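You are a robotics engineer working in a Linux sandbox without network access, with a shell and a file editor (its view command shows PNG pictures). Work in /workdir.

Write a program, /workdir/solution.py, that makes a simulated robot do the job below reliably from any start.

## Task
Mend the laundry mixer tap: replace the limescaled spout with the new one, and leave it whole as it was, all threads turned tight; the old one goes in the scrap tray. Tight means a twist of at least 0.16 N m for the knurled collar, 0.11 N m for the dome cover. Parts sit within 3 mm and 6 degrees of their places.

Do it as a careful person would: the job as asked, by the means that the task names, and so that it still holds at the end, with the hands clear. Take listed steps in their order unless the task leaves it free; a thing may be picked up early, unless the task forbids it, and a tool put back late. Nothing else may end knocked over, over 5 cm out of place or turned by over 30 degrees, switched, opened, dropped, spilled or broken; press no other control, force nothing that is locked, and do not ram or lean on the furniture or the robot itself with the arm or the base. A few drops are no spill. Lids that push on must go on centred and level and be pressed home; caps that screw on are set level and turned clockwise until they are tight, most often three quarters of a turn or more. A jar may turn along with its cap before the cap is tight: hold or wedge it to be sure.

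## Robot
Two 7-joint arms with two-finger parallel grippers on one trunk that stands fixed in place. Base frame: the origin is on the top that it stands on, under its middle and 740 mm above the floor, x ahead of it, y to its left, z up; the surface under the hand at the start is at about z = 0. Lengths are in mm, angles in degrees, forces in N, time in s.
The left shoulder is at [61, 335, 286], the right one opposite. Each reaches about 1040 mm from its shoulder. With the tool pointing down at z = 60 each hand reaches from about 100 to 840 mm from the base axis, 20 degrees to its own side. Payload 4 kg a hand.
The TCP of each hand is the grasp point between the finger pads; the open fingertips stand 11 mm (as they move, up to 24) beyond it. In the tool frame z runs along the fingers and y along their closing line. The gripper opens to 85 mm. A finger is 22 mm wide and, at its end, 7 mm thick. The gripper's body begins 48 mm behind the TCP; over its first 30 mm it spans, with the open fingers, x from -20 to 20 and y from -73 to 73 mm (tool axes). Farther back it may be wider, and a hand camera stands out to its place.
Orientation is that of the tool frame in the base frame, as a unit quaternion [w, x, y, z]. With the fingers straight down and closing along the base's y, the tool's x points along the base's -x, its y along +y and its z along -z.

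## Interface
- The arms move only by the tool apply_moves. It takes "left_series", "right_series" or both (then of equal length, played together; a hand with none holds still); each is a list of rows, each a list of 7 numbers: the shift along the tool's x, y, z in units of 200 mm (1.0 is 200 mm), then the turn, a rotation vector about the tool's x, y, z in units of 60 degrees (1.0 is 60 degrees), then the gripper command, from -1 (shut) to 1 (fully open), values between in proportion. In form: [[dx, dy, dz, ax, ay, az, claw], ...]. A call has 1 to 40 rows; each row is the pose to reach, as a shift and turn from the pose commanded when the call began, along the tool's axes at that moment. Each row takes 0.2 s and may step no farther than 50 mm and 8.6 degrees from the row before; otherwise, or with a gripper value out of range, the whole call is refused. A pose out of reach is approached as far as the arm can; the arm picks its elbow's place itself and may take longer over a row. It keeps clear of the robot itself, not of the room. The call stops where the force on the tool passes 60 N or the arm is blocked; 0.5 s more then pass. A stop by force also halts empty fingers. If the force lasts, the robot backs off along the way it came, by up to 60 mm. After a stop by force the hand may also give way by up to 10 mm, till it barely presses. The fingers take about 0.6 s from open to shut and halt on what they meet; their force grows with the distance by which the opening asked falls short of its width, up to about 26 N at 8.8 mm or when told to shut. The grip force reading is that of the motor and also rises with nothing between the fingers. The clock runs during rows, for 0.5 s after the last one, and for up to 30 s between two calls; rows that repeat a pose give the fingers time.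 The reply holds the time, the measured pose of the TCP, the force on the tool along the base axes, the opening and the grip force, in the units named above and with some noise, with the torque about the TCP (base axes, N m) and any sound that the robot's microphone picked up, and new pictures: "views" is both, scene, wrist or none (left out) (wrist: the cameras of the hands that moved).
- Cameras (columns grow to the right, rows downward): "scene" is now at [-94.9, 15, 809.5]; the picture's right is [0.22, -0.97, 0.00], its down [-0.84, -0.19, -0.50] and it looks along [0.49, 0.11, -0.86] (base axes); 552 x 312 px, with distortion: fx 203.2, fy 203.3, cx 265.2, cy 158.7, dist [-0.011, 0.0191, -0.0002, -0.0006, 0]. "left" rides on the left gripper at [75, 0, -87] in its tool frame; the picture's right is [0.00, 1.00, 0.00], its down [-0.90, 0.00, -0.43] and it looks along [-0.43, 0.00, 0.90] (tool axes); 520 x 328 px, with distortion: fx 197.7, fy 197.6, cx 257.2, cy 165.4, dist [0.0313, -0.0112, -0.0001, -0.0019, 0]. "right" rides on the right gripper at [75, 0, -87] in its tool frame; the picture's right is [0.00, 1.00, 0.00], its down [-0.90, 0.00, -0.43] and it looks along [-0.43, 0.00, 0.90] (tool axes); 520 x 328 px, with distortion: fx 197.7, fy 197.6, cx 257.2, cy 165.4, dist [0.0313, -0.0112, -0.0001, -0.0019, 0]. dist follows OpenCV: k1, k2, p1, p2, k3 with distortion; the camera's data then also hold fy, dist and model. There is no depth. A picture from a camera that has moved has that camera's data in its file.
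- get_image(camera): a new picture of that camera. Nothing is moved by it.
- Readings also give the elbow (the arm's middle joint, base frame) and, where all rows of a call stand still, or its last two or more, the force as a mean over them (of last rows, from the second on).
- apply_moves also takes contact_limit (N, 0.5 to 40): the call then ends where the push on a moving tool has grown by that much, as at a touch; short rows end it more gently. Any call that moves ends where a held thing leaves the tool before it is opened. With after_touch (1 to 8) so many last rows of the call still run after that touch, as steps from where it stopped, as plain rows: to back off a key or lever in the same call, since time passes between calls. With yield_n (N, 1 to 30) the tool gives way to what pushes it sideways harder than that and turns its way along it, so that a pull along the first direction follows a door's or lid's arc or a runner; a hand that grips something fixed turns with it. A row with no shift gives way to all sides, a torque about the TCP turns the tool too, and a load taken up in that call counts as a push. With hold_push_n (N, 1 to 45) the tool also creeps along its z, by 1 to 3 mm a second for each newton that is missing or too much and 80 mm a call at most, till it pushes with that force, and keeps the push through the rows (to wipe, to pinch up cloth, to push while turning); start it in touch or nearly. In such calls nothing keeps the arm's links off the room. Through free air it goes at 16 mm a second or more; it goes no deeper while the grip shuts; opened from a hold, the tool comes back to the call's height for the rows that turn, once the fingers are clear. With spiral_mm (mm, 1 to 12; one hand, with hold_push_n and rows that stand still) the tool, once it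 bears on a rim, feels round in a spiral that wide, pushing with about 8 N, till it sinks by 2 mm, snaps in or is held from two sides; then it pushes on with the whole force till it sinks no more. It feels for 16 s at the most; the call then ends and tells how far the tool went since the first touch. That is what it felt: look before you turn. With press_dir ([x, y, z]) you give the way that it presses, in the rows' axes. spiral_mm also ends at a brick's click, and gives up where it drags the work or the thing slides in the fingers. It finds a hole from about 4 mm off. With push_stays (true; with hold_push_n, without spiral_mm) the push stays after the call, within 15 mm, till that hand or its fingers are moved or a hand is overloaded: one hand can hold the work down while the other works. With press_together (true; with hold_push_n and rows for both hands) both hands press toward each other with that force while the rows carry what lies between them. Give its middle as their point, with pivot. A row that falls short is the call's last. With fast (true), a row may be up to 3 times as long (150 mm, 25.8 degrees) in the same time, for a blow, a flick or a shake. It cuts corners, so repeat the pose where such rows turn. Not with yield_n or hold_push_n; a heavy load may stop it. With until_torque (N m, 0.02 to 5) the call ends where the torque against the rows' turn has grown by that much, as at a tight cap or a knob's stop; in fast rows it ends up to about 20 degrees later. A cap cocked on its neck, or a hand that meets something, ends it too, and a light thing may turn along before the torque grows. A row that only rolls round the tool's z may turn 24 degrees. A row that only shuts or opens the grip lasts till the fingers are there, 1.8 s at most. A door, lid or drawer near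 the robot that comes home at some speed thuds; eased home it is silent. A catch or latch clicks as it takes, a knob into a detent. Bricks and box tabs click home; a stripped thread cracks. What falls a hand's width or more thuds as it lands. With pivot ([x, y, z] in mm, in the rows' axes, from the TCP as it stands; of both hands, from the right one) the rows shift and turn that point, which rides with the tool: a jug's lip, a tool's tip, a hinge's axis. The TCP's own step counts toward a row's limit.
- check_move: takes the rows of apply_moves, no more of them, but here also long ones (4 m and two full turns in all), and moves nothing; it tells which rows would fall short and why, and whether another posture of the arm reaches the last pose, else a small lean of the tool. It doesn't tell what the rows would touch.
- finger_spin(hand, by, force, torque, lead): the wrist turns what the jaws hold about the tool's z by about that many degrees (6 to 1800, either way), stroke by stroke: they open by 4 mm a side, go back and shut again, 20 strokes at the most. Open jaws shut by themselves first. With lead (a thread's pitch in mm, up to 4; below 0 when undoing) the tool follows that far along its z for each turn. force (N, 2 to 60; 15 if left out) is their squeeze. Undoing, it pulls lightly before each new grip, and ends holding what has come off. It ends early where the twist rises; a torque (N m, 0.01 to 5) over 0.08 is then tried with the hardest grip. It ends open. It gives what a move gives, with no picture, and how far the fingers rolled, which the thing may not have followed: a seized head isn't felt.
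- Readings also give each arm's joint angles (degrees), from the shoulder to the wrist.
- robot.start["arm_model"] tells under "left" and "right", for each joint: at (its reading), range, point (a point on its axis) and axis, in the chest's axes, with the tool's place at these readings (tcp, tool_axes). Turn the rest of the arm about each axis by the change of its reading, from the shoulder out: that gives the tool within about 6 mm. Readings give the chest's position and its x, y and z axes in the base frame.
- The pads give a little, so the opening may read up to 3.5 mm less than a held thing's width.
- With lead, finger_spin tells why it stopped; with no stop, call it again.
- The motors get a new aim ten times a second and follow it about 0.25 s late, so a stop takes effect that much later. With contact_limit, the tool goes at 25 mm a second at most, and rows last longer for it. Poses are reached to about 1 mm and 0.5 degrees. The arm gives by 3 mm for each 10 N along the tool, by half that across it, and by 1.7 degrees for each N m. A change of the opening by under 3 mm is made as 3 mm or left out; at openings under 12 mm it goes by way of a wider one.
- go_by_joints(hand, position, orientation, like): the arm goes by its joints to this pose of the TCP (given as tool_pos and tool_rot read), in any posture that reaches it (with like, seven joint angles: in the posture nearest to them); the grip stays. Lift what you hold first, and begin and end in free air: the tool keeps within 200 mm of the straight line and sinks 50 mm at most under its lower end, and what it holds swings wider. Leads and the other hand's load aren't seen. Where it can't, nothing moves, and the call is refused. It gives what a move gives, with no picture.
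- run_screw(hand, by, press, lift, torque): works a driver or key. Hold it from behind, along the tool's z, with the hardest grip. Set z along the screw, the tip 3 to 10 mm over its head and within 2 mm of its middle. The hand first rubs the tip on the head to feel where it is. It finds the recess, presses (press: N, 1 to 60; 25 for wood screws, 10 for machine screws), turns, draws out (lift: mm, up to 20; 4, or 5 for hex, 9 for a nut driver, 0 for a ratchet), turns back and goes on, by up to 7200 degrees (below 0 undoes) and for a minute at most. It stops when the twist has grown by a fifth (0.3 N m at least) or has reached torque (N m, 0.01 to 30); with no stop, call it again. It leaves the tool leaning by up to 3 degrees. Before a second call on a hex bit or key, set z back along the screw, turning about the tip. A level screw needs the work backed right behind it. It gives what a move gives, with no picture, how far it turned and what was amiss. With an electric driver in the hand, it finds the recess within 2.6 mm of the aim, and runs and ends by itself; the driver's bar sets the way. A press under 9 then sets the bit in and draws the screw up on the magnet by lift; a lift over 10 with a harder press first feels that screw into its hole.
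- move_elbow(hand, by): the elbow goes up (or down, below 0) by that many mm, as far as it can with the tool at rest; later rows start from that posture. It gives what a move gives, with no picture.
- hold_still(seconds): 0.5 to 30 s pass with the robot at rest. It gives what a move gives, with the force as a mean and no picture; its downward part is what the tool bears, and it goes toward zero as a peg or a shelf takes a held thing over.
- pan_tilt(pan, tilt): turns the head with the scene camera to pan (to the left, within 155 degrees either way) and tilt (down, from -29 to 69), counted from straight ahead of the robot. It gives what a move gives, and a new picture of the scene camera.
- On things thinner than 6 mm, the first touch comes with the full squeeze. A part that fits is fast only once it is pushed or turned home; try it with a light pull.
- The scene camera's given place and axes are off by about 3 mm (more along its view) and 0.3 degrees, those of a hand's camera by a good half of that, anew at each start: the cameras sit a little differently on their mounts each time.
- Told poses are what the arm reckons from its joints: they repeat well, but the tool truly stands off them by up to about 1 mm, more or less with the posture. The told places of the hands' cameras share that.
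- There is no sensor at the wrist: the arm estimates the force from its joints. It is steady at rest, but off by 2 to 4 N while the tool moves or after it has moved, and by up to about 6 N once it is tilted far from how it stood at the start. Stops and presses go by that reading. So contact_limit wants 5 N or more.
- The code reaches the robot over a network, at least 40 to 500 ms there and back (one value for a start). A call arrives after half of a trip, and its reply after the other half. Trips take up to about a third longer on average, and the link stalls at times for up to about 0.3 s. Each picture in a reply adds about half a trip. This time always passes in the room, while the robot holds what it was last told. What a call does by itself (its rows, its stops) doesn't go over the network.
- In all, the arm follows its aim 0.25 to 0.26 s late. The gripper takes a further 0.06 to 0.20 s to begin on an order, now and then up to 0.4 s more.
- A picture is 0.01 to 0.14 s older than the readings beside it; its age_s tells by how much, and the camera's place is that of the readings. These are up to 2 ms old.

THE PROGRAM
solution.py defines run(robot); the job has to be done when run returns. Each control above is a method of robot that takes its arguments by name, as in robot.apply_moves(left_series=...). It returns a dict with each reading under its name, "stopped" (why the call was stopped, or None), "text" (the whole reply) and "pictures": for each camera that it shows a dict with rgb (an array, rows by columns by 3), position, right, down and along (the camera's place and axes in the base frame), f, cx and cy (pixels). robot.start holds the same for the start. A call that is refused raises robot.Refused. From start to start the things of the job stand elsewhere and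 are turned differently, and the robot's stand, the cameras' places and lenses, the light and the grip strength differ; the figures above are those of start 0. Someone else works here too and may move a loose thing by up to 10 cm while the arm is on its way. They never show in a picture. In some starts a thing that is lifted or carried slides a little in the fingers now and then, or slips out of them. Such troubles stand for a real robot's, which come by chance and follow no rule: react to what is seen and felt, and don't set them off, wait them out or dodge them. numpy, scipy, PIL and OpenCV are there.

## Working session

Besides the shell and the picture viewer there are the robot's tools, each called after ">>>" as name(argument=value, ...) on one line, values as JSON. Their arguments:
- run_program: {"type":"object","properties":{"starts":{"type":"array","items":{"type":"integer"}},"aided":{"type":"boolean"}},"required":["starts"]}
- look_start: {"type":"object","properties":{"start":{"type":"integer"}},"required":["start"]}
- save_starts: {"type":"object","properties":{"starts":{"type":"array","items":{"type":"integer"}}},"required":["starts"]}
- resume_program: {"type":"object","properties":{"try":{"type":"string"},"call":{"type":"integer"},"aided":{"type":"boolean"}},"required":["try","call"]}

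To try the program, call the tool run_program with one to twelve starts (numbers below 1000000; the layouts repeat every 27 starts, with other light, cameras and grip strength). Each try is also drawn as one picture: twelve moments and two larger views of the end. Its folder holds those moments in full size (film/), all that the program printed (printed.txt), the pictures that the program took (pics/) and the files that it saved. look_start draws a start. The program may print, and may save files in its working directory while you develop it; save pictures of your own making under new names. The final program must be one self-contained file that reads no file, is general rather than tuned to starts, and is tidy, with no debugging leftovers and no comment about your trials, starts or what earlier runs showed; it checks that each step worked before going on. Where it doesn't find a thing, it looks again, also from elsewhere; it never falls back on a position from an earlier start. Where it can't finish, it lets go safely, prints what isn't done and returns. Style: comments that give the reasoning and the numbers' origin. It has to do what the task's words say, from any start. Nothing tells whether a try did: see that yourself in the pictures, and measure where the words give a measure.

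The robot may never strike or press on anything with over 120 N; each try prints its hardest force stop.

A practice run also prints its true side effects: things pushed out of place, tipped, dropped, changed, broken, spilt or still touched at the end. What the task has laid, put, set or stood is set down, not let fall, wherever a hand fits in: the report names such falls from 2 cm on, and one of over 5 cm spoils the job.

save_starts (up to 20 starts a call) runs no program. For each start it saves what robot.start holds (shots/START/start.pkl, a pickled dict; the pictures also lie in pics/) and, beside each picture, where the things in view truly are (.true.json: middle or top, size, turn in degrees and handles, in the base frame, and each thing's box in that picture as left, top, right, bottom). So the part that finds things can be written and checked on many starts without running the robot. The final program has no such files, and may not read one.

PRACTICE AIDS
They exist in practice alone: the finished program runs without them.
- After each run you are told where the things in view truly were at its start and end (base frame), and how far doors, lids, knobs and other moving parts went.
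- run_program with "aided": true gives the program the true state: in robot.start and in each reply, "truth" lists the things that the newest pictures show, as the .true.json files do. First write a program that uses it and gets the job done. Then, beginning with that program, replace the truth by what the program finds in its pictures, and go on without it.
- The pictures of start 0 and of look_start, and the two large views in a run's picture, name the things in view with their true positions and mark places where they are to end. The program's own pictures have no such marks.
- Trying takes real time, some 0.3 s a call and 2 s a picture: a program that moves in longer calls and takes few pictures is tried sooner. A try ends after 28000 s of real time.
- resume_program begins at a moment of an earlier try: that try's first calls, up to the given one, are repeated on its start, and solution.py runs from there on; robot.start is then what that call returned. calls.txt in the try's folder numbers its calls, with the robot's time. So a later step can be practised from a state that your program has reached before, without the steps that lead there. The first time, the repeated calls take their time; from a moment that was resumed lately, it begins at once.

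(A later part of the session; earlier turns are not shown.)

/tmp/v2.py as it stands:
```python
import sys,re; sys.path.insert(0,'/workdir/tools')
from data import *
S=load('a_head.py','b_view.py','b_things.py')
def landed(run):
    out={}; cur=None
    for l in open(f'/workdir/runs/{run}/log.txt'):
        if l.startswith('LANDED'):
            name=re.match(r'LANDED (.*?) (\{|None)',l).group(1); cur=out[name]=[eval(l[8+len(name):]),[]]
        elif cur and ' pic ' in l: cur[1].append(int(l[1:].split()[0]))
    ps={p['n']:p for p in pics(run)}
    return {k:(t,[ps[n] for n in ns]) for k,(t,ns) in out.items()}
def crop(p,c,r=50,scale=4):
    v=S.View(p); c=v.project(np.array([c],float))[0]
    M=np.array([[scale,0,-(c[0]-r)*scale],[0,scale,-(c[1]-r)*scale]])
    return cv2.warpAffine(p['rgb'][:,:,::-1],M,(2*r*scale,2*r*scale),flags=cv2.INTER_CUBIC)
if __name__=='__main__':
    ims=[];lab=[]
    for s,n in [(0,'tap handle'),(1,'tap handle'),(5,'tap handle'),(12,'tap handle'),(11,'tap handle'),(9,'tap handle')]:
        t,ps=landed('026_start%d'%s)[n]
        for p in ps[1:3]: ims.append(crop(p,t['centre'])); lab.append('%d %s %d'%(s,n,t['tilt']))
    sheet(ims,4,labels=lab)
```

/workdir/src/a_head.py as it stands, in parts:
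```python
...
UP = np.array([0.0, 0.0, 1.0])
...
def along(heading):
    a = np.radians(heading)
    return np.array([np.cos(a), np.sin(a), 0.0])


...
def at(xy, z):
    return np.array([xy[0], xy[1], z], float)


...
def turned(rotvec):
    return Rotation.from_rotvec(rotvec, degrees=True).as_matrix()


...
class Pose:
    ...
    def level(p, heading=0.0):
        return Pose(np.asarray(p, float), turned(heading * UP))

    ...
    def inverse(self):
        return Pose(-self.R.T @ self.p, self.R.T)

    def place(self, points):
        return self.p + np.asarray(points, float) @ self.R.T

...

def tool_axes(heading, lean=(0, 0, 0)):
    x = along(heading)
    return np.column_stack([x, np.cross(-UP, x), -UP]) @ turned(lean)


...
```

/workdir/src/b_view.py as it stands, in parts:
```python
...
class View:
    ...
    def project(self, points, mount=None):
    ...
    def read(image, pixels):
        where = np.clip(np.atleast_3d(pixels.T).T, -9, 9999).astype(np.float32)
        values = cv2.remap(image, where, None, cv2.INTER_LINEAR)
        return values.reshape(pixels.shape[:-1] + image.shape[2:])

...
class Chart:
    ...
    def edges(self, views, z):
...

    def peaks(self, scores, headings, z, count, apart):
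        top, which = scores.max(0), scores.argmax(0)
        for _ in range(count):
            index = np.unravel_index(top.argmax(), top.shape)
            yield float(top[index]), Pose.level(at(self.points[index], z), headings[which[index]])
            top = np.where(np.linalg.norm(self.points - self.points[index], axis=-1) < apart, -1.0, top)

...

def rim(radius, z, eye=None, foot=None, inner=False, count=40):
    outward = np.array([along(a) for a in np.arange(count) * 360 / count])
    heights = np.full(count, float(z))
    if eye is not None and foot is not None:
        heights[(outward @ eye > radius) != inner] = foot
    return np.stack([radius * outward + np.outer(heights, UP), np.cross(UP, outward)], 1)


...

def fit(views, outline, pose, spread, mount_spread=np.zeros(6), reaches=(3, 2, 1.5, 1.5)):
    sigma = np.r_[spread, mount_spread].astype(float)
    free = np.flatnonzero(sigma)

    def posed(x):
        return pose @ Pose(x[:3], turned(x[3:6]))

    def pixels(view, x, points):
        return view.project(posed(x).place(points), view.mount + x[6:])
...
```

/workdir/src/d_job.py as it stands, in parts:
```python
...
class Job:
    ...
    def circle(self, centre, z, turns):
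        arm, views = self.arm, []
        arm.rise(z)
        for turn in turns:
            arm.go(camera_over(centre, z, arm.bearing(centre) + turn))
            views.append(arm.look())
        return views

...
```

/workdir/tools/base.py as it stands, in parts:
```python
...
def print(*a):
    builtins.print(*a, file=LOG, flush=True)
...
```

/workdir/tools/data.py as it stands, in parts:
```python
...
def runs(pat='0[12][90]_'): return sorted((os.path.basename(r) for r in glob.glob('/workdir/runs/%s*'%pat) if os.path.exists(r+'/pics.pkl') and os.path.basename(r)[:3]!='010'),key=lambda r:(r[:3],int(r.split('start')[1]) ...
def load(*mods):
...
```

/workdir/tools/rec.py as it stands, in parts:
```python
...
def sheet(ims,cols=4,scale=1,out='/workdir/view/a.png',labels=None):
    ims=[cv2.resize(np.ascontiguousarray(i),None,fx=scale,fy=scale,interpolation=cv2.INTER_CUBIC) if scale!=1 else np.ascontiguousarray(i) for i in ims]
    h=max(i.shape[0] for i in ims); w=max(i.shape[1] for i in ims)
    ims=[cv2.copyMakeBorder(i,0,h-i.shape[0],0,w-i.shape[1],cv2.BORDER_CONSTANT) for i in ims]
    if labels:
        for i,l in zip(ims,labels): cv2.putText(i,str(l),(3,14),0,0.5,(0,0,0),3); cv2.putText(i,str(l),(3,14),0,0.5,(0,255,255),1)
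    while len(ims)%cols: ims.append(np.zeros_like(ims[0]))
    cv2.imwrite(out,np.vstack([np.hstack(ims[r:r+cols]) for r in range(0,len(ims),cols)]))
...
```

View /workdir/view/a.png

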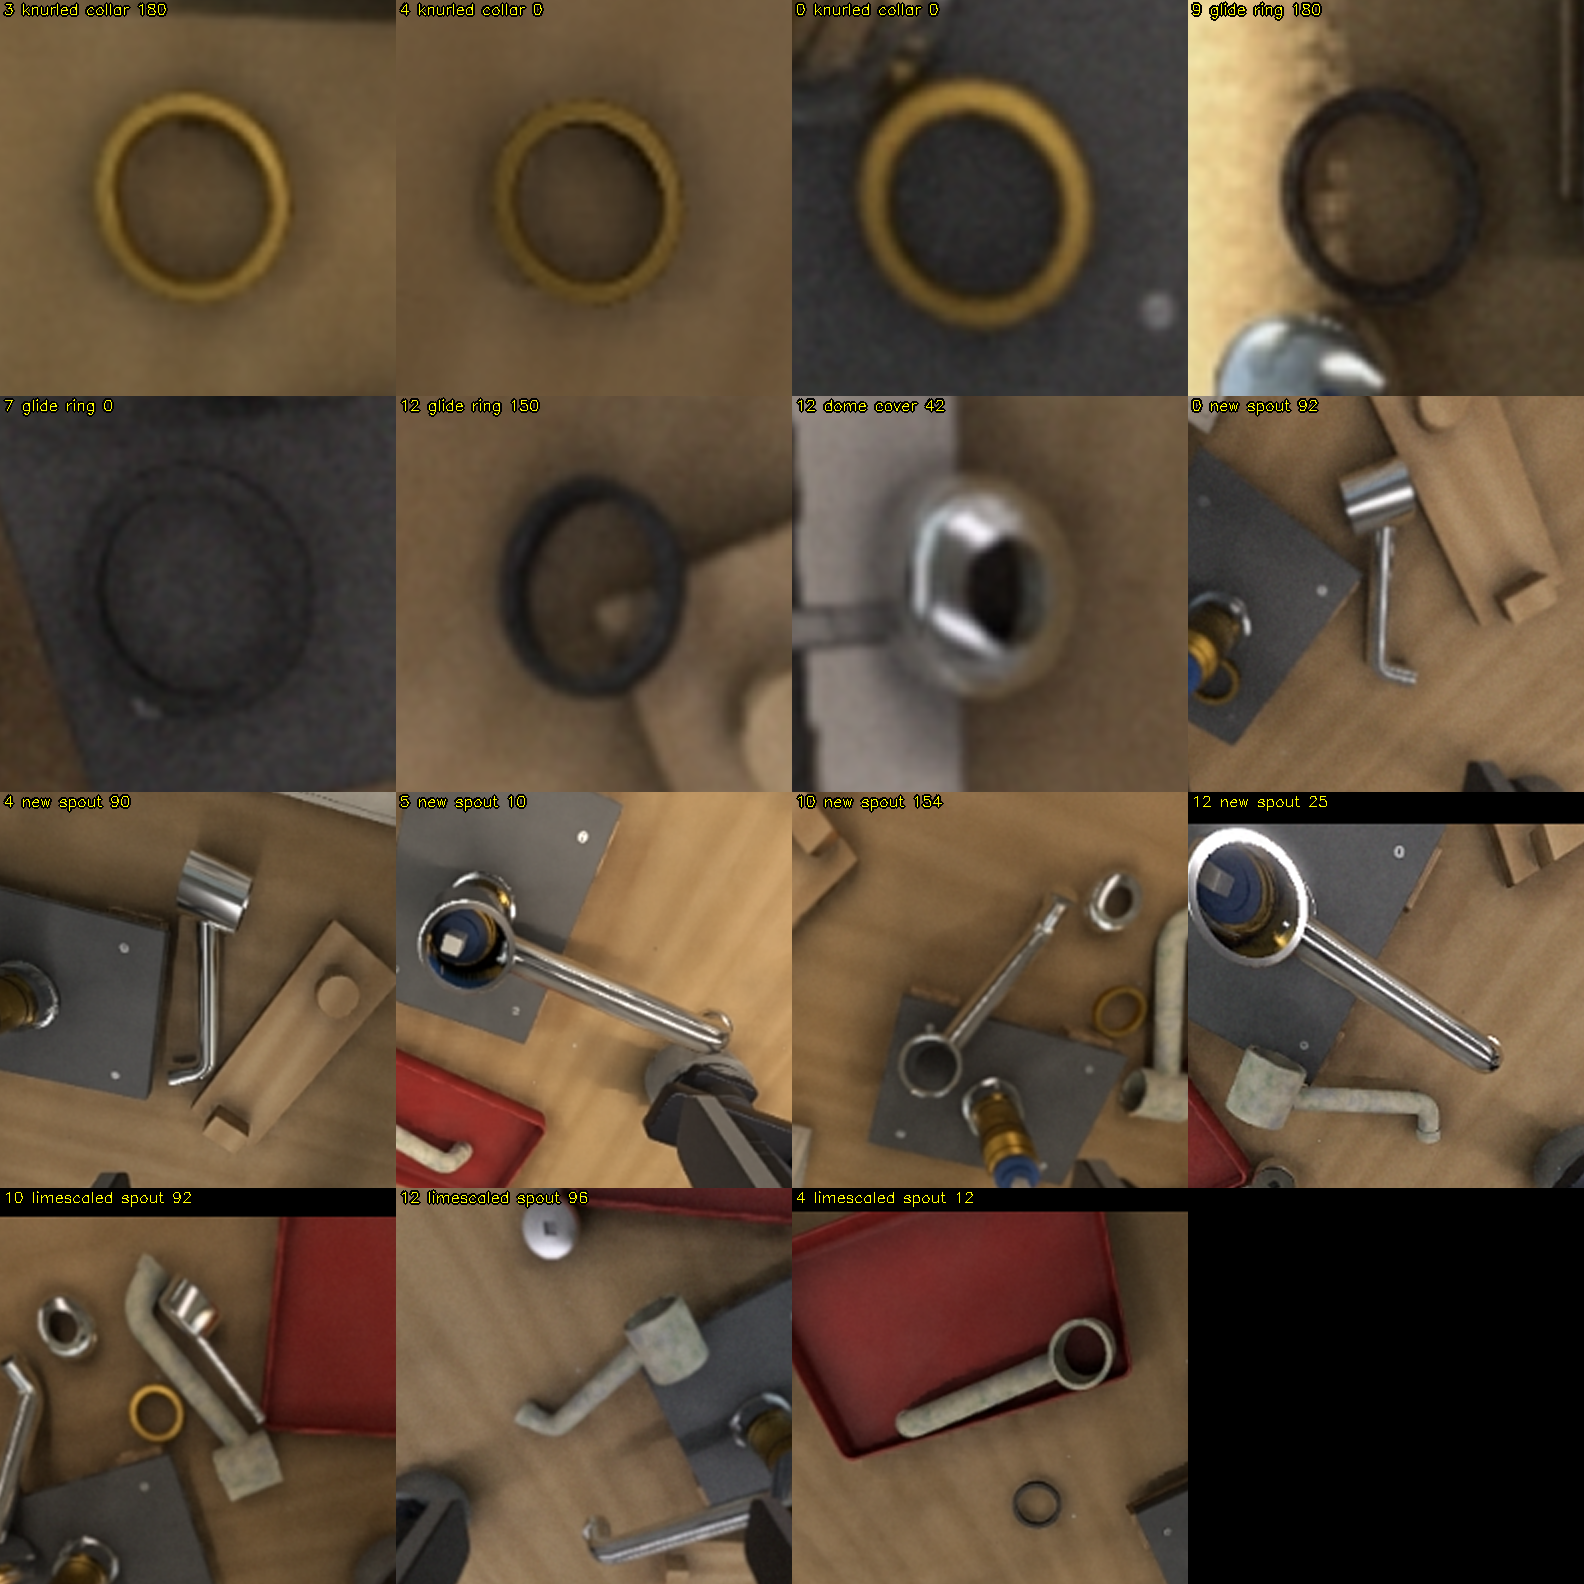

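```bash
cd /workdir && cp -r src src_v2 && python - <<'E'
import re
p='src/b_view.py'; s=open(p).read()
a=s.index('def rim('); b=s.index('def fit(')
s=s[:a]+'''def rim(radius, z, count=40):
    outward = np.array([along(a) for a in np.arange(count) * 360 / count])
    return np.stack([radius * outward + z * UP, np.cross(UP, outward)], 1)


def facing(samples, eye):
    flat_points = samples[:, 0, :2]
    return flat_points @ eye[:2] > (flat_points ** 2).sum(1)


def line(a, b, count):
    a, b = np.array(a, float), np.array(b, float)
    points = a + np.outer((np.arange(count) + 0.5) / count, b - a)
    return np.stack([points, np.tile((b - a) / np.linalg.norm(b - a), (count, 1))], 1)


def oblong(half_x, half_y, z, count):
    corners = [(half_x * x, half_y * y, z) for x, y in ((1, 1), (-1, 1), (-1, -1), (1, -1))]
    return np.concatenate([line(corners[k - 1], corners[k], count) for k in range(4)])


def rod(a, b, radii, eye, count):
    axis = line(a, b, count)
    side = np.cross(axis[:, 1], eye - axis[:, 0]) * radii
    side = radii * side / np.linalg.norm(side, axis=1, keepdims=True)
    return np.concatenate([axis + sign * np.stack([side, 0 * side], 1) for sign in (1, -1)])


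def band(outer, inner, height, eye):
    outside, inside = rim(outer, height), rim(inner, height)
    outside[facing(outside, eye), 0, 2] = 0
    inside[~facing(inside, eye), 0, 2] = 0
    return np.concatenate([outside, inside])


def drum(radius, height, eye):
    rims = np.concatenate([rim(radius, 0), rim(radius, height)])
    return np.concatenate([rims[facing(rims, eye)], rod((0, 0, 0), (0, 0, height), radius, eye, int(height / 5))])


def search(views, outline, centre, radius, rests, headings=(0,), cell=2.0, count=1):
    shapes = []
    for rest in rests:
        samples = outline(rest.inverse().place(1e4 * UP)) @ rest.R.T
        shapes.append(samples + [rest.p, 0 * UP])
    extent = max(np.linalg.norm(samples[:, 0, :2], axis=1).max() for samples in shapes)
    chart, inner = Chart(centre, radius + extent + cell, cell), Chart(centre, radius, cell)
    edges_at = functools.cache(lambda z: chart.edges(views, z))
    size, found = 2 * inner.half + 1, []
    for rest, samples in zip(rests, shapes):
        scores = np.zeros((len(headings), size, size), np.float32)
        for score, heading in zip(scores, headings):
            points, tangents = np.moveaxis(samples @ turned(heading * UP).T, 1, 0)
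            corners = np.round(points[:, :2] / cell).astype(int) + chart.half - inner.half
            levels = 2 * cell * np.round(points[:, 2] / (2 * cell))
            weights = -(tangents[:, 0] - 1j * tangents[:, 1]) ** 2
            for (i, j), z, weight in zip(corners, levels, (weights / abs(weights).sum()).astype(np.complex64)):
                score += (edges_at(z)[i:i + size, j:j + size] * weight).real
        found += [(score, pose @ rest) for score, pose in inner.peaks(scores, headings, count)]
    return sorted(found, key=lambda option: -option[0])


'''+s[b:]
s=s.replace('''    def peaks(self, scores, headings, z, count, apart):''','''    def peaks(self, scores, headings, count):''').replace("Pose.level(at(self.points[index], z), headings","Pose.level(self.points[index], headings").replace("axis=-1) < apart,","axis=-1) < 20,")
open(p,'w').write(s)
p='src/a_head.py'; s=open(p).read()
s='import functools\n'+s
s=s.replace('''def tool_axes(''','''def flat(z):
    return Pose.level(z * UP)


def tool_axes(''')
open(p,'w').write(s)
E
cat > /tmp/things_new.py <<'E'
def steep(eye):
    return abs(eye[2]) > 0.7 * np.hypot(eye[0], eye[1])


def sleeve_outline(eye):
    if not steep(eye):
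        return drum(23.8, 52, eye)
    near = 52 * (eye[2] > 0)
    return np.concatenate([rim(23.8, near), rim(20.2, near)])


def tube_outline(eye, radius=8.7):
    return rod((35, 0, 31.4), (140, 0, 63.5), radius, eye, 30)


def spout_outline(eye, radius=8.7):
    outlet = [] if steep(eye) else [rod((163, 0, 58), (171, 0, 36), radius, eye, 5)]
    return np.concatenate([sleeve_outline(eye), tube_outline(eye, radius), *outlet])


def handle_outline(eye):
    lever = rod((25, 0, 23), (97, 0, 37), np.array([2.5, 8.3, 2.5]), eye, 18)
    if not steep(eye):
        return np.concatenate([drum(22.5, 26, eye), lever])
    end = line((98, -7, 37.5), (98, 7, 37.5), 6)
    if eye[2] < 0:
        return np.concatenate([rim(22.5, 0), oblong(4.8, 4.8, 0, 3), lever, end])
    dots = [rim(2.7, 27, count=8) + [[6.3, y, 0], [0, 0, 0]] for y in (-5.1, 5.1)]
    return np.concatenate([rim(22, 23)[3:-2], *dots, lever, end])


def dome_outline(eye):
    if not steep(eye):
        return drum(24, 13, eye)
    return np.concatenate([rim(23, 11), rim(12, 18)] if eye[2] > 0 else [rim(24, 0), rim(19.5, 0), rim(12, 18)])


def collar_outline(eye):
    return band(23.7, 19.5, 12, eye)


def ring_outline(eye):
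    return band(25, 20.5, 8, eye)


def attitudes(outline, turns, lifts):
    rests = []
    for pitch, roll in turns:
        R = turned([0, pitch, 0]) @ turned([roll, 0, 0])
        lowest = (outline(R.T @ [0, 1e4, 0])[:, 0] @ R[2]).min()
        rests += [Pose((lift - lowest) * UP, R) for lift in lifts]
    return rests
E
cat > /tmp/t20.py <<'E'
import sys,time; sys.path.insert(0,'/tmp')
from v2 import *
S=load('a_head.py','b_view.py','../../tmp/things_new.py')
np.set_printoptions(suppress=True,precision=1)
RODS=lambda slope:[(p+slope*np.cos(np.radians(r)),r) for r in (0,90,180,270) for p in (-20,-10,0,10,20)]
CFG={'tap handle':(S.handle_outline,[(p,r) for r in (0,90,180,270) for p in (-12,0,12)],np.arange(0,360,5),(38,0,19.5)),
 'dome cover':(S.dome_outline,[(p,0) for p in (0,30,90,150,180)],np.arange(0,360,30),(0,0,9)),
 'knurled collar':(S.collar_outline,[(p,0) for p in (0,30,60,90)],np.arange(0,360,30),(0,0,6)),
 'glide ring':(S.ring_outline,[(p,0) for p in (0,30,60,90)],np.arange(0,360,30),(0,0,4)),
 'new spout':(S.spout_outline,[(p,r) for r in (0,90,180,270) for p in (-12,0,12,24)],np.arange(0,360,5),(78,0,39)),
 'limescaled spout':(lambda e:S.spout_outline(e,10.5),[(p,r) for r in (0,90,180,270) for p in (-12,0,12,24)],np.arange(0,360,5),(78,0,39))}
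def overlay(p,P,outline,c,r,scale):
    v=S.View(p); c=v.project(np.array([c],float))[0]
    M=np.array([[scale,0,-(c[0]-r)*scale],[0,scale,-(c[1]-r)*scale]])
    im=cv2.warpAffine(p['rgb'][:,:,::-1],M,(2*r*scale,2*r*scale),flags=cv2.INTER_CUBIC)
    for u in v.project(P.place(outline(P.inverse().place(v.position))[:,0])): cv2.circle(im,tuple(int(round(a*16)) for a in M@[u[0],u[1],1]),16,(0,255,0),-1,shift=4)
    return im
if __name__=='__main__':
  ims=[];lab=[]
  for n in sys.argv[1].split(','):
    for r in runs('026'):
        t,ps=landed(r)[n]
        if len(ps)<3 or t['centre'][2]>100: continue
        outline,turns,heads,mid=CFG[n]
        views=[S.View(p,85) for p in ps]; t0=time.time()
        found=S.search(views,outline,np.array(t['centre'])+[20,-20,0],150,S.attitudes(outline,turns,(0,20,50)),heads,cell=3.0 if len(heads)>20 else 2.0,count=3)
        t1=time.time(); res=[]
        for sc,P in found[:16]:
            Q,sup,_=S.fit(views,outline,P,[4,4,6,10,6,4],reaches=(5,4,3,2,1.5,1.5))
            res.append((sup,sc,Q,Q.place(mid)-t['centre']))
        res.sort(key=lambda x:-x[0]); b=res[0]
        wrong=[x for x in res if np.linalg.norm(x[3])>12 or abs(x[2].tilt-t['tilt'])>25 and abs(180-x[2].tilt-t['tilt'])>25*(n[0] in 'kg')]
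        print(r[9:],n,t['tilt'],'| sup %.2f sc %.2f'%b[:2],'tilt %.0f'%b[2].tilt,b[3],'| wrong',['%.2f %.2f %.0f t%.0f'%(x[0],x[1],np.linalg.norm(x[3]),x[2].tilt) for x in wrong[:2]],'%.1fs %.1fs'%(t1-t0,time.time()-t1),flush=True)
        ims.append(overlay(ps[1],b[2],outline,t['centre'],100 if 'spout' in n else 50,2 if 'spout' in n else 4)); lab.append(r[9:]+' %.2f'%b[0])
  sheet(ims,4,labels=lab,out='/workdir/view/%s.png'%sys.argv[2])
E
(OMP_NUM_THREADS=1 python /tmp/t20.py 'new spout,limescaled spout' a > /tmp/o1 2>&1 &  OMP_NUM_THREADS=1 python /tmp/t20.py 'tap handle,dome cover,knurled collar,glide ring' b >/tmp/o2 2>&1; wait); cat /tmp/o1 /tmp/o2
```

```text
0 new spout 92 | sup 0.59 sc 0.72 tilt 80 [ 1.   3.1 -4.2] | wrong ['0.49 0.53 22 t84', '0.46 0.56 33 t77'] 7.1s 0.5s
1 new spout 0 | sup 0.64 sc 0.61 tilt 178 [  1.6   7.8 -22.8] | wrong ['0.64 0.61 24 t178', '0.64 0.64 21 t176'] 6.8s 0.5s
2 new spout 0 | sup 0.69 sc 0.90 tilt 4 [-0.9 -2.5 -2.5] | wrong ['0.64 0.86 29 t175', '0.64 0.75 28 t174'] 6.6s 0.5s
3 new spout 0 | sup 0.86 sc 0.87 tilt 3 [ 0.4  1.8 -1.4] | wrong ['0.72 0.61 31 t174', '0.71 0.82 30 t177'] 6.9s 0.5s
4 new spout 90 | sup 0.52 sc 0.67 tilt 90 [ 3.5 -3.3 -6.7] | wrong ['0.50 0.48 204 t171', '0.47 0.44 188 t157'] 6.9s 0.5s
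6 new spout 0 | sup 0.80 sc 0.84 tilt 5 [-0.8  2.6  4.4] | wrong ['0.75 0.77 18 t174', '0.75 0.84 18 t174'] 6.9s 0.5s
7 new spout 0 | sup 0.72 sc 0.62 tilt 4 [ 0.6 -0.9 -5. ] | wrong ['0.68 0.67 37 t168', '0.67 0.70 21 t18'] 6.8s 0.5s
9 new spout 0 | sup 0.63 sc 0.82 tilt 5 [ 6.9  0.6 -8.9] | wrong ['0.62 0.84 14 t7', '0.62 0.83 15 t7'] 6.9s 0.5s
10 new spout 154 | sup 0.76 sc 0.58 tilt 155 [-3.6  1.1 -0.5] | wrong ['0.62 0.64 15 t36', '0.60 0.59 15 t34'] 7.1s 0.5s
11 new spout 0 | sup 0.66 sc 0.81 tilt 7 [0.7 0.5 2.8] | wrong ['0.65 0.80 20 t170', '0.64 0.82 17 t170'] 7.1s 0.5s
0 limescaled spout 12 | sup 0.84 sc 0.84 tilt 9 [-1.3  0.1  8.1] | wrong ['0.78 0.91 22 t166', '0.77 0.91 23 t169'] 7.1s 0.5s
2 limescaled spout 12 | sup 0.89 sc 0.87 tilt 10 [-1.1 -0.4  2. ] | wrong ['0.80 0.92 18 t166', '0.79 0.90 19 t167'] 7.0s 0.5s
3 limescaled spout 12 | sup 0.95 sc 0.88 tilt 10 [ 0.4 -0.4 -0.2] | wrong ['0.84 0.87 13 t169', '0.84 0.93 13 t169'] 7.4s 0.5s
4 limescaled spout 12 | sup 0.70 sc 0.89 tilt 7 [-0.8 -3.4  9.1] | wrong ['0.69 0.89 18 t3', '0.69 0.89 19 t168'] 7.2s 0.5s
5 limescaled spout 12 | sup 0.96 sc 0.87 tilt 10 [ 0.8 -1.3  5.6] | wrong ['0.86 0.91 19 t167', '0.86 0.87 19 t168'] 6.7s 0.5s
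7 limescaled spout 12 | sup 0.94 sc 0.93 tilt 11 [ 0.2 -0.4  0.1] | wrong ['0.82 0.90 16 t167', '0.81 0.89 17 t168'] 6.7s 0.5s
9 limescaled spout 12 | sup 0.95 sc 0.86 tilt 11 [ 1.2  0.1 -1.2] | wrong ['0.83 0.93 14 t168', '0.83 0.88 14 t169'] 6.6s 0.5s
10 limescaled spout 92 | sup 0.82 sc 0.75 tilt 98 [-3.2 -0.5  3.7] | wrong ['0.57 0.62 7 t19', '0.56 0.62 11 t171'] 6.7s 0.5s
11 limescaled spout 12 | sup 0.92 sc 0.82 tilt 9 [-2.8  0.9  3. ] | wrong ['0.82 0.90 18 t167', '0.82 0.89 19 t169'] 6.6s 0.5s
12 limescaled spout 96 | sup 0.78 sc 0.71 tilt 99 [ 2.2  1.1 -3.9] | wrong ['0.50 0.50 7 t170', '0.50 0.50 7 t170'] 6.4s 0.4s
0 tap handle 88 | sup 0.63 sc 0.76 tilt 87 [192.7 102.7  15.1] | wrong ['0.63 0.76 219 t87', '0.62 0.75 221 t88'] 3.4s 0.5s
1 tap handle 88 | sup 0.64 sc 0.65 tilt 85 [ 0.3  3.2 -9.2] | wrong ['0.63 0.58 221 t96', '0.61 0.60 223 t113'] 3.4s 0.4s
5 tap handle 174 | sup 0.85 sc 0.72 tilt 173 [ 0.6 -1.4  3.4] | wrong ['0.73 0.70 3 t15', '0.72 0.66 3 t14'] 3.3s 0.4s
6 tap handle 0 | sup 0.79 sc 0.70 tilt 4 [-1.   0.1  1.8] | wrong ['0.63 0.65 12 t157', '0.61 0.63 15 t174'] 3.2s 0.4s
7 tap handle 0 | sup 0.83 sc 0.69 tilt 6 [1.  0.  1.9] | wrong ['0.60 0.69 268 t93', '0.59 0.71 245 t89'] 3.3s 0.4s
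9 tap handle 0 | sup 0.84 sc 0.63 tilt 3 [0.8 1.1 1.8] | wrong ['0.54 0.65 169 t98', '0.53 0.64 167 t99'] 3.3s 0.4s
10 tap handle 89 | sup 0.78 sc 0.73 tilt 83 [-1.2  0.5  2.5] | wrong ['0.48 0.64 117 t83', '0.47 0.64 20 t84'] 3.3s 0.5s
11 tap handle 174 | sup 0.81 sc 0.74 tilt 169 [ 0.3  1.  -3.9] | wrong ['0.52 0.67 213 t95', '0.50 0.70 213 t94'] 3.4s 0.4s
12 tap handle 174 | sup 0.74 sc 0.69 tilt 170 [ 0.2  0.3 -3.1] | wrong ['0.57 0.66 6 t16', '0.53 0.63 44 t87'] 3.3s 0.4s
0 dome cover 0 | sup 0.69 sc 0.53 tilt 69 [-136.5  109.7   15.5] | wrong ['0.69 0.53 176 t69', '0.69 0.55 167 t108'] 0.8s 0.4s
2 dome cover 0 | sup 0.79 sc 0.77 tilt 90 [ 176.5 -142.4   16. ] | wrong ['0.79 0.77 227 t90', '0.64 0.73 202 t24'] 0.8s 0.4s
3 dome cover 0 | sup 0.64 sc 0.68 tilt 168 [-93.9  29.5  44.3] | wrong ['0.64 0.68 108 t168', '0.64 0.75 81 t166'] 0.8s 0.4s
4 dome cover 0 | sup 0.70 sc 0.65 tilt 97 [-20.8 -58.   17.1] | wrong ['0.70 0.65 64 t97', '0.69 0.65 69 t84'] 0.8s 0.4s
5 dome cover 0 | sup 0.68 sc 0.86 tilt 7 [ 2.5 -1.7 -7.9] | wrong ['0.66 0.81 124 t172', '0.60 0.76 121 t164'] 0.8s 0.4s
7 dome cover 0 | sup 0.66 sc 0.73 tilt 19 [-1.3 -0.3  4.7] | wrong ['0.60 0.57 60 t97', '0.58 0.63 178 t102'] 0.8s 0.4s
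9 dome cover 0 | sup 0.74 sc 0.82 tilt 7 [-0.1  1.6 -1.7] | wrong ['0.63 0.58 161 t99', '0.62 0.54 168 t6'] 0.8s 0.4s
10 dome cover 0 | sup 0.72 sc 0.78 tilt 10 [ 2.6 -2.1 -3.7] | wrong ['0.59 0.70 98 t145', '0.57 0.70 92 t165'] 0.8s 0.4s
11 dome cover 0 | sup 0.66 sc 0.76 tilt 19 [-5.1  2.4  6.6] | wrong ['0.61 0.67 119 t173', '0.58 0.64 117 t156'] 0.8s 0.4s
12 dome cover 42 | sup 0.60 sc 0.56 tilt 80 [25.9 97.4 23.2] | wrong ['0.60 0.56 103 t80', '0.59 0.52 104 t81'] 0.9s 0.4s
0 knurled collar 0 | sup 0.79 sc 0.89 tilt 20 [0.8 1.2 7.2] | wrong ['0.72 0.71 139 t110', '0.71 0.76 139 t73'] 0.7s 0.4s
2 knurled collar 0 | sup 0.88 sc 0.83 tilt 1 [-0.7 -0.   0.5] | wrong ['0.73 0.71 186 t27', '0.68 0.75 185 t11'] 0.7s 0.4s
3 knurled collar 180 | sup 0.89 sc 0.88 tilt 2 [-0.2  0.8  8.1] | wrong ['0.87 0.88 143 t6', '0.84 0.80 142 t6'] 0.7s 0.4s
4 knurled collar 0 | sup 0.71 sc 0.83 tilt 2 [0.3 2.  5.9] | wrong ['0.53 0.72 203 t84', '0.51 0.69 201 t91'] 0.7s 0.4s
5 knurled collar 0 | sup 0.90 sc 0.81 tilt 3 [ 2.5 -1.8 -0.1] | wrong ['0.75 0.83 67 t7', '0.75 0.75 67 t7'] 0.7s 0.4s
7 knurled collar 0 | sup 0.90 sc 0.85 tilt 5 [0.7 0.2 3.5] | wrong ['0.78 0.71 73 t83', '0.69 0.70 93 t85'] 0.7s 0.4s
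9 knurled collar 0 | sup 0.68 sc 0.77 tilt 16 [-1.2  6.6 -4.3] | wrong ['0.67 0.83 12 t10', '0.66 0.61 92 t7'] 0.7s 0.4s
10 knurled collar 0 | sup 0.96 sc 0.87 tilt 7 [-0.9 -0.5  5.7] | wrong ['0.82 0.72 13 t6', '0.58 0.72 81 t91'] 0.7s 0.4s
11 knurled collar 0 | sup 0.92 sc 0.81 tilt 6 [ 0.2  0.4 -0.8] | wrong ['0.54 0.62 95 t86', '0.51 0.62 89 t85'] 0.7s 0.4s
12 knurled collar 0 | sup 0.94 sc 0.80 tilt 4 [0.7 0.  1.6] | wrong ['0.73 0.73 98 t25', '0.72 0.68 26 t86'] 0.7s 0.4s
0 glide ring 180 | sup 0.75 sc 0.77 tilt 18 [-0.2  0.3  4.4] | wrong ['0.68 0.78 134 t80', '0.65 0.77 123 t81'] 0.7s 0.4s
2 glide ring 180 | sup 0.90 sc 0.84 tilt 3 [-0.5  0.2 -7.5] | wrong ['0.51 0.51 25 t2', '0.49 0.61 84 t91'] 0.7s 0.4s
3 glide ring 0 | sup 0.87 sc 0.81 tilt 2 [ 0.7  0.3 -1.6] | wrong ['0.73 0.74 144 t11', '0.71 0.71 144 t22'] 0.7s 0.4s
4 glide ring 0 | sup 0.71 sc 0.89 tilt 33 [112.7 114.3  27.9] | wrong ['0.71 0.89 163 t33', '0.65 0.80 12 t22'] 0.7s 0.4s
5 glide ring 0 | sup 0.85 sc 0.73 tilt 8 [ 2.4 -1.3 -1.1] | wrong ['0.73 0.85 73 t22', '0.73 0.88 74 t17'] 0.8s 0.4s
6 glide ring 0 | sup 0.79 sc 0.79 tilt 19 [-0.3  0.9  4. ] | wrong ['0.63 0.78 133 t86', '0.62 0.75 178 t94'] 0.7s 0.4s
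7 glide ring 0 | sup 0.71 sc 0.47 tilt 63 [114.5 117.6  18.9] | wrong ['0.71 0.47 165 t63', '0.68 0.48 174 t63'] 0.7s 0.4s
9 glide ring 180 | sup 0.82 sc 0.69 tilt 14 [0.6 0.7 2. ] | wrong ['0.62 0.74 178 t92', '0.61 0.78 119 t94'] 0.7s 0.4s
10 glide ring 180 | sup 0.81 sc 0.78 tilt 7 [ 0.9 -1.9 -7.9] | wrong ['0.63 0.38 6 t26', '0.53 0.62 29 t3'] 0.7s 0.4s
11 glide ring 0 | sup 0.77 sc 0.77 tilt 19 [-2.   2.1  3.8] | wrong ['0.67 0.87 182 t2', '0.62 0.80 178 t34'] 0.8s 0.4s
12 glide ring 150 | sup 0.80 sc 0.86 tilt 27 [-67.3  72.7 -18.5] | wrong ['0.80 0.86 101 t27', '0.78 0.88 103 t21'] 0.7s 0.4s
```

View /workdir/view/a.png

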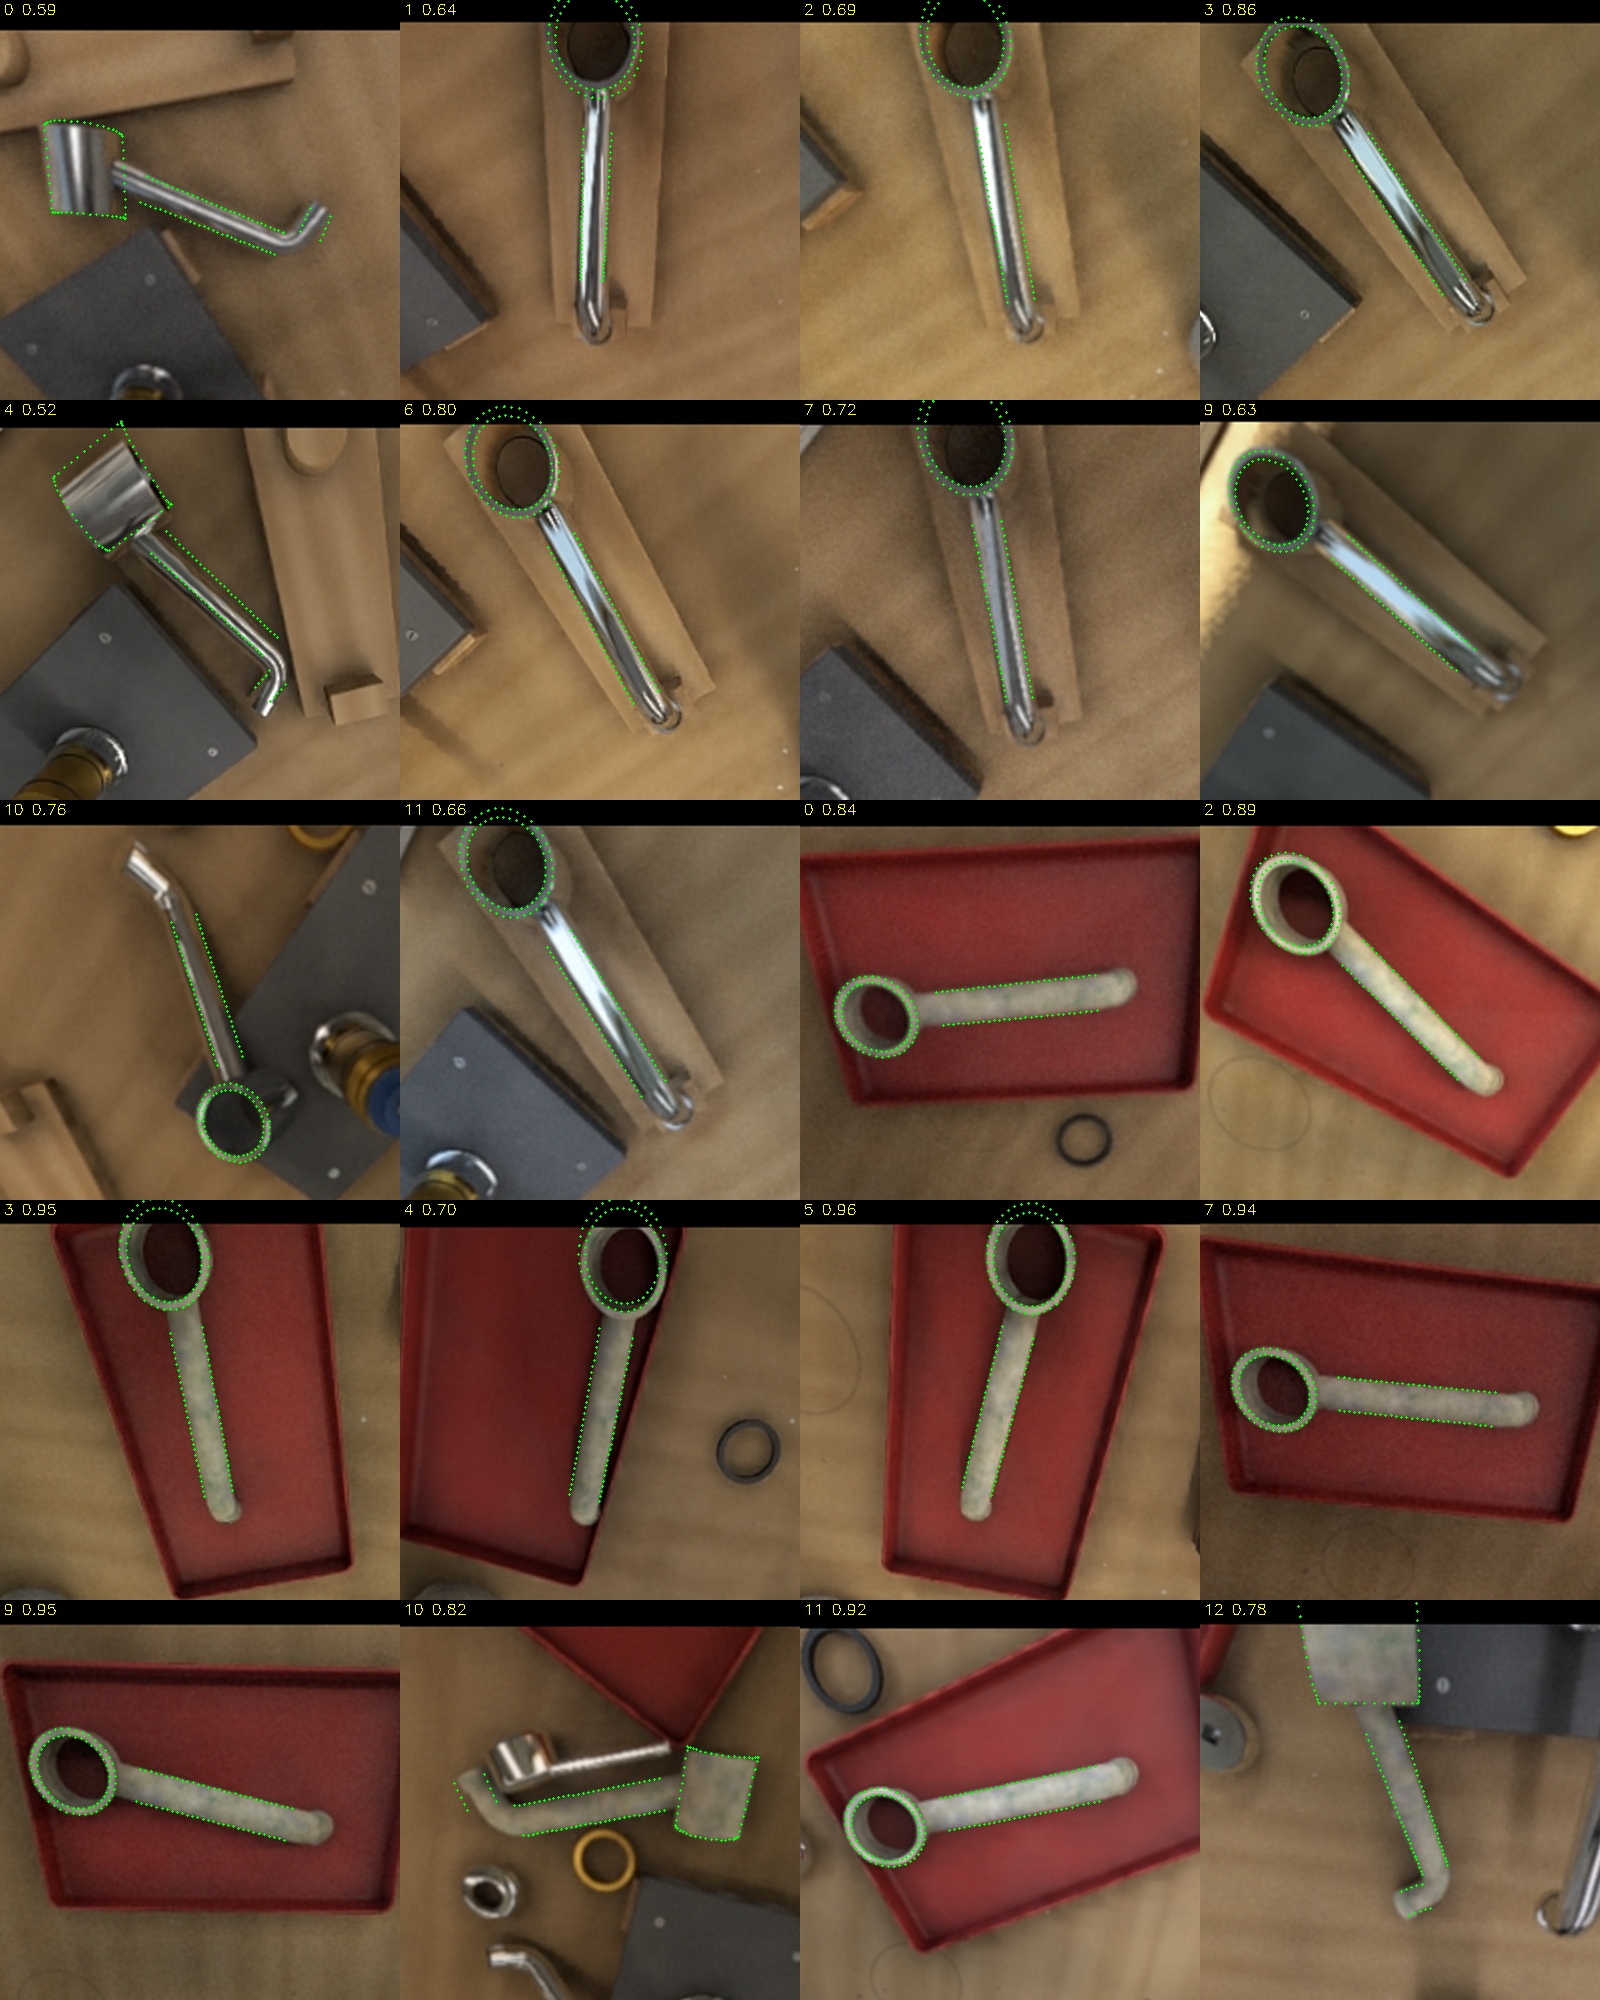

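```bash
cd /workdir
grep -h SNAP runs/024_*/log.txt
```

```text
SNAP [-3.   6.5 21.6] 222.5 [ 369.9 -100.   221.5] True
SNAP [-6.2 -5.3 22.6] 222.5 [420.6 -50.3 221.1] True
SNAP [-3.3  6.3 23.3] 222.0 [369.6 -99.9 220.8] True
SNAP [-3.3 -1.  21.6] 222.9 [421.3 -49.6 221.6] True
SNAP [-4.   6.2 23.1] 222.7 [419.6 -49.6 221.6] True
SNAP [-3.6  3.  25.4] 222.5 [369.4  49.9 221.3] True
SNAP [-1.2  1.2 21.1] 222.8 [270.4  50.  221.5] True
```

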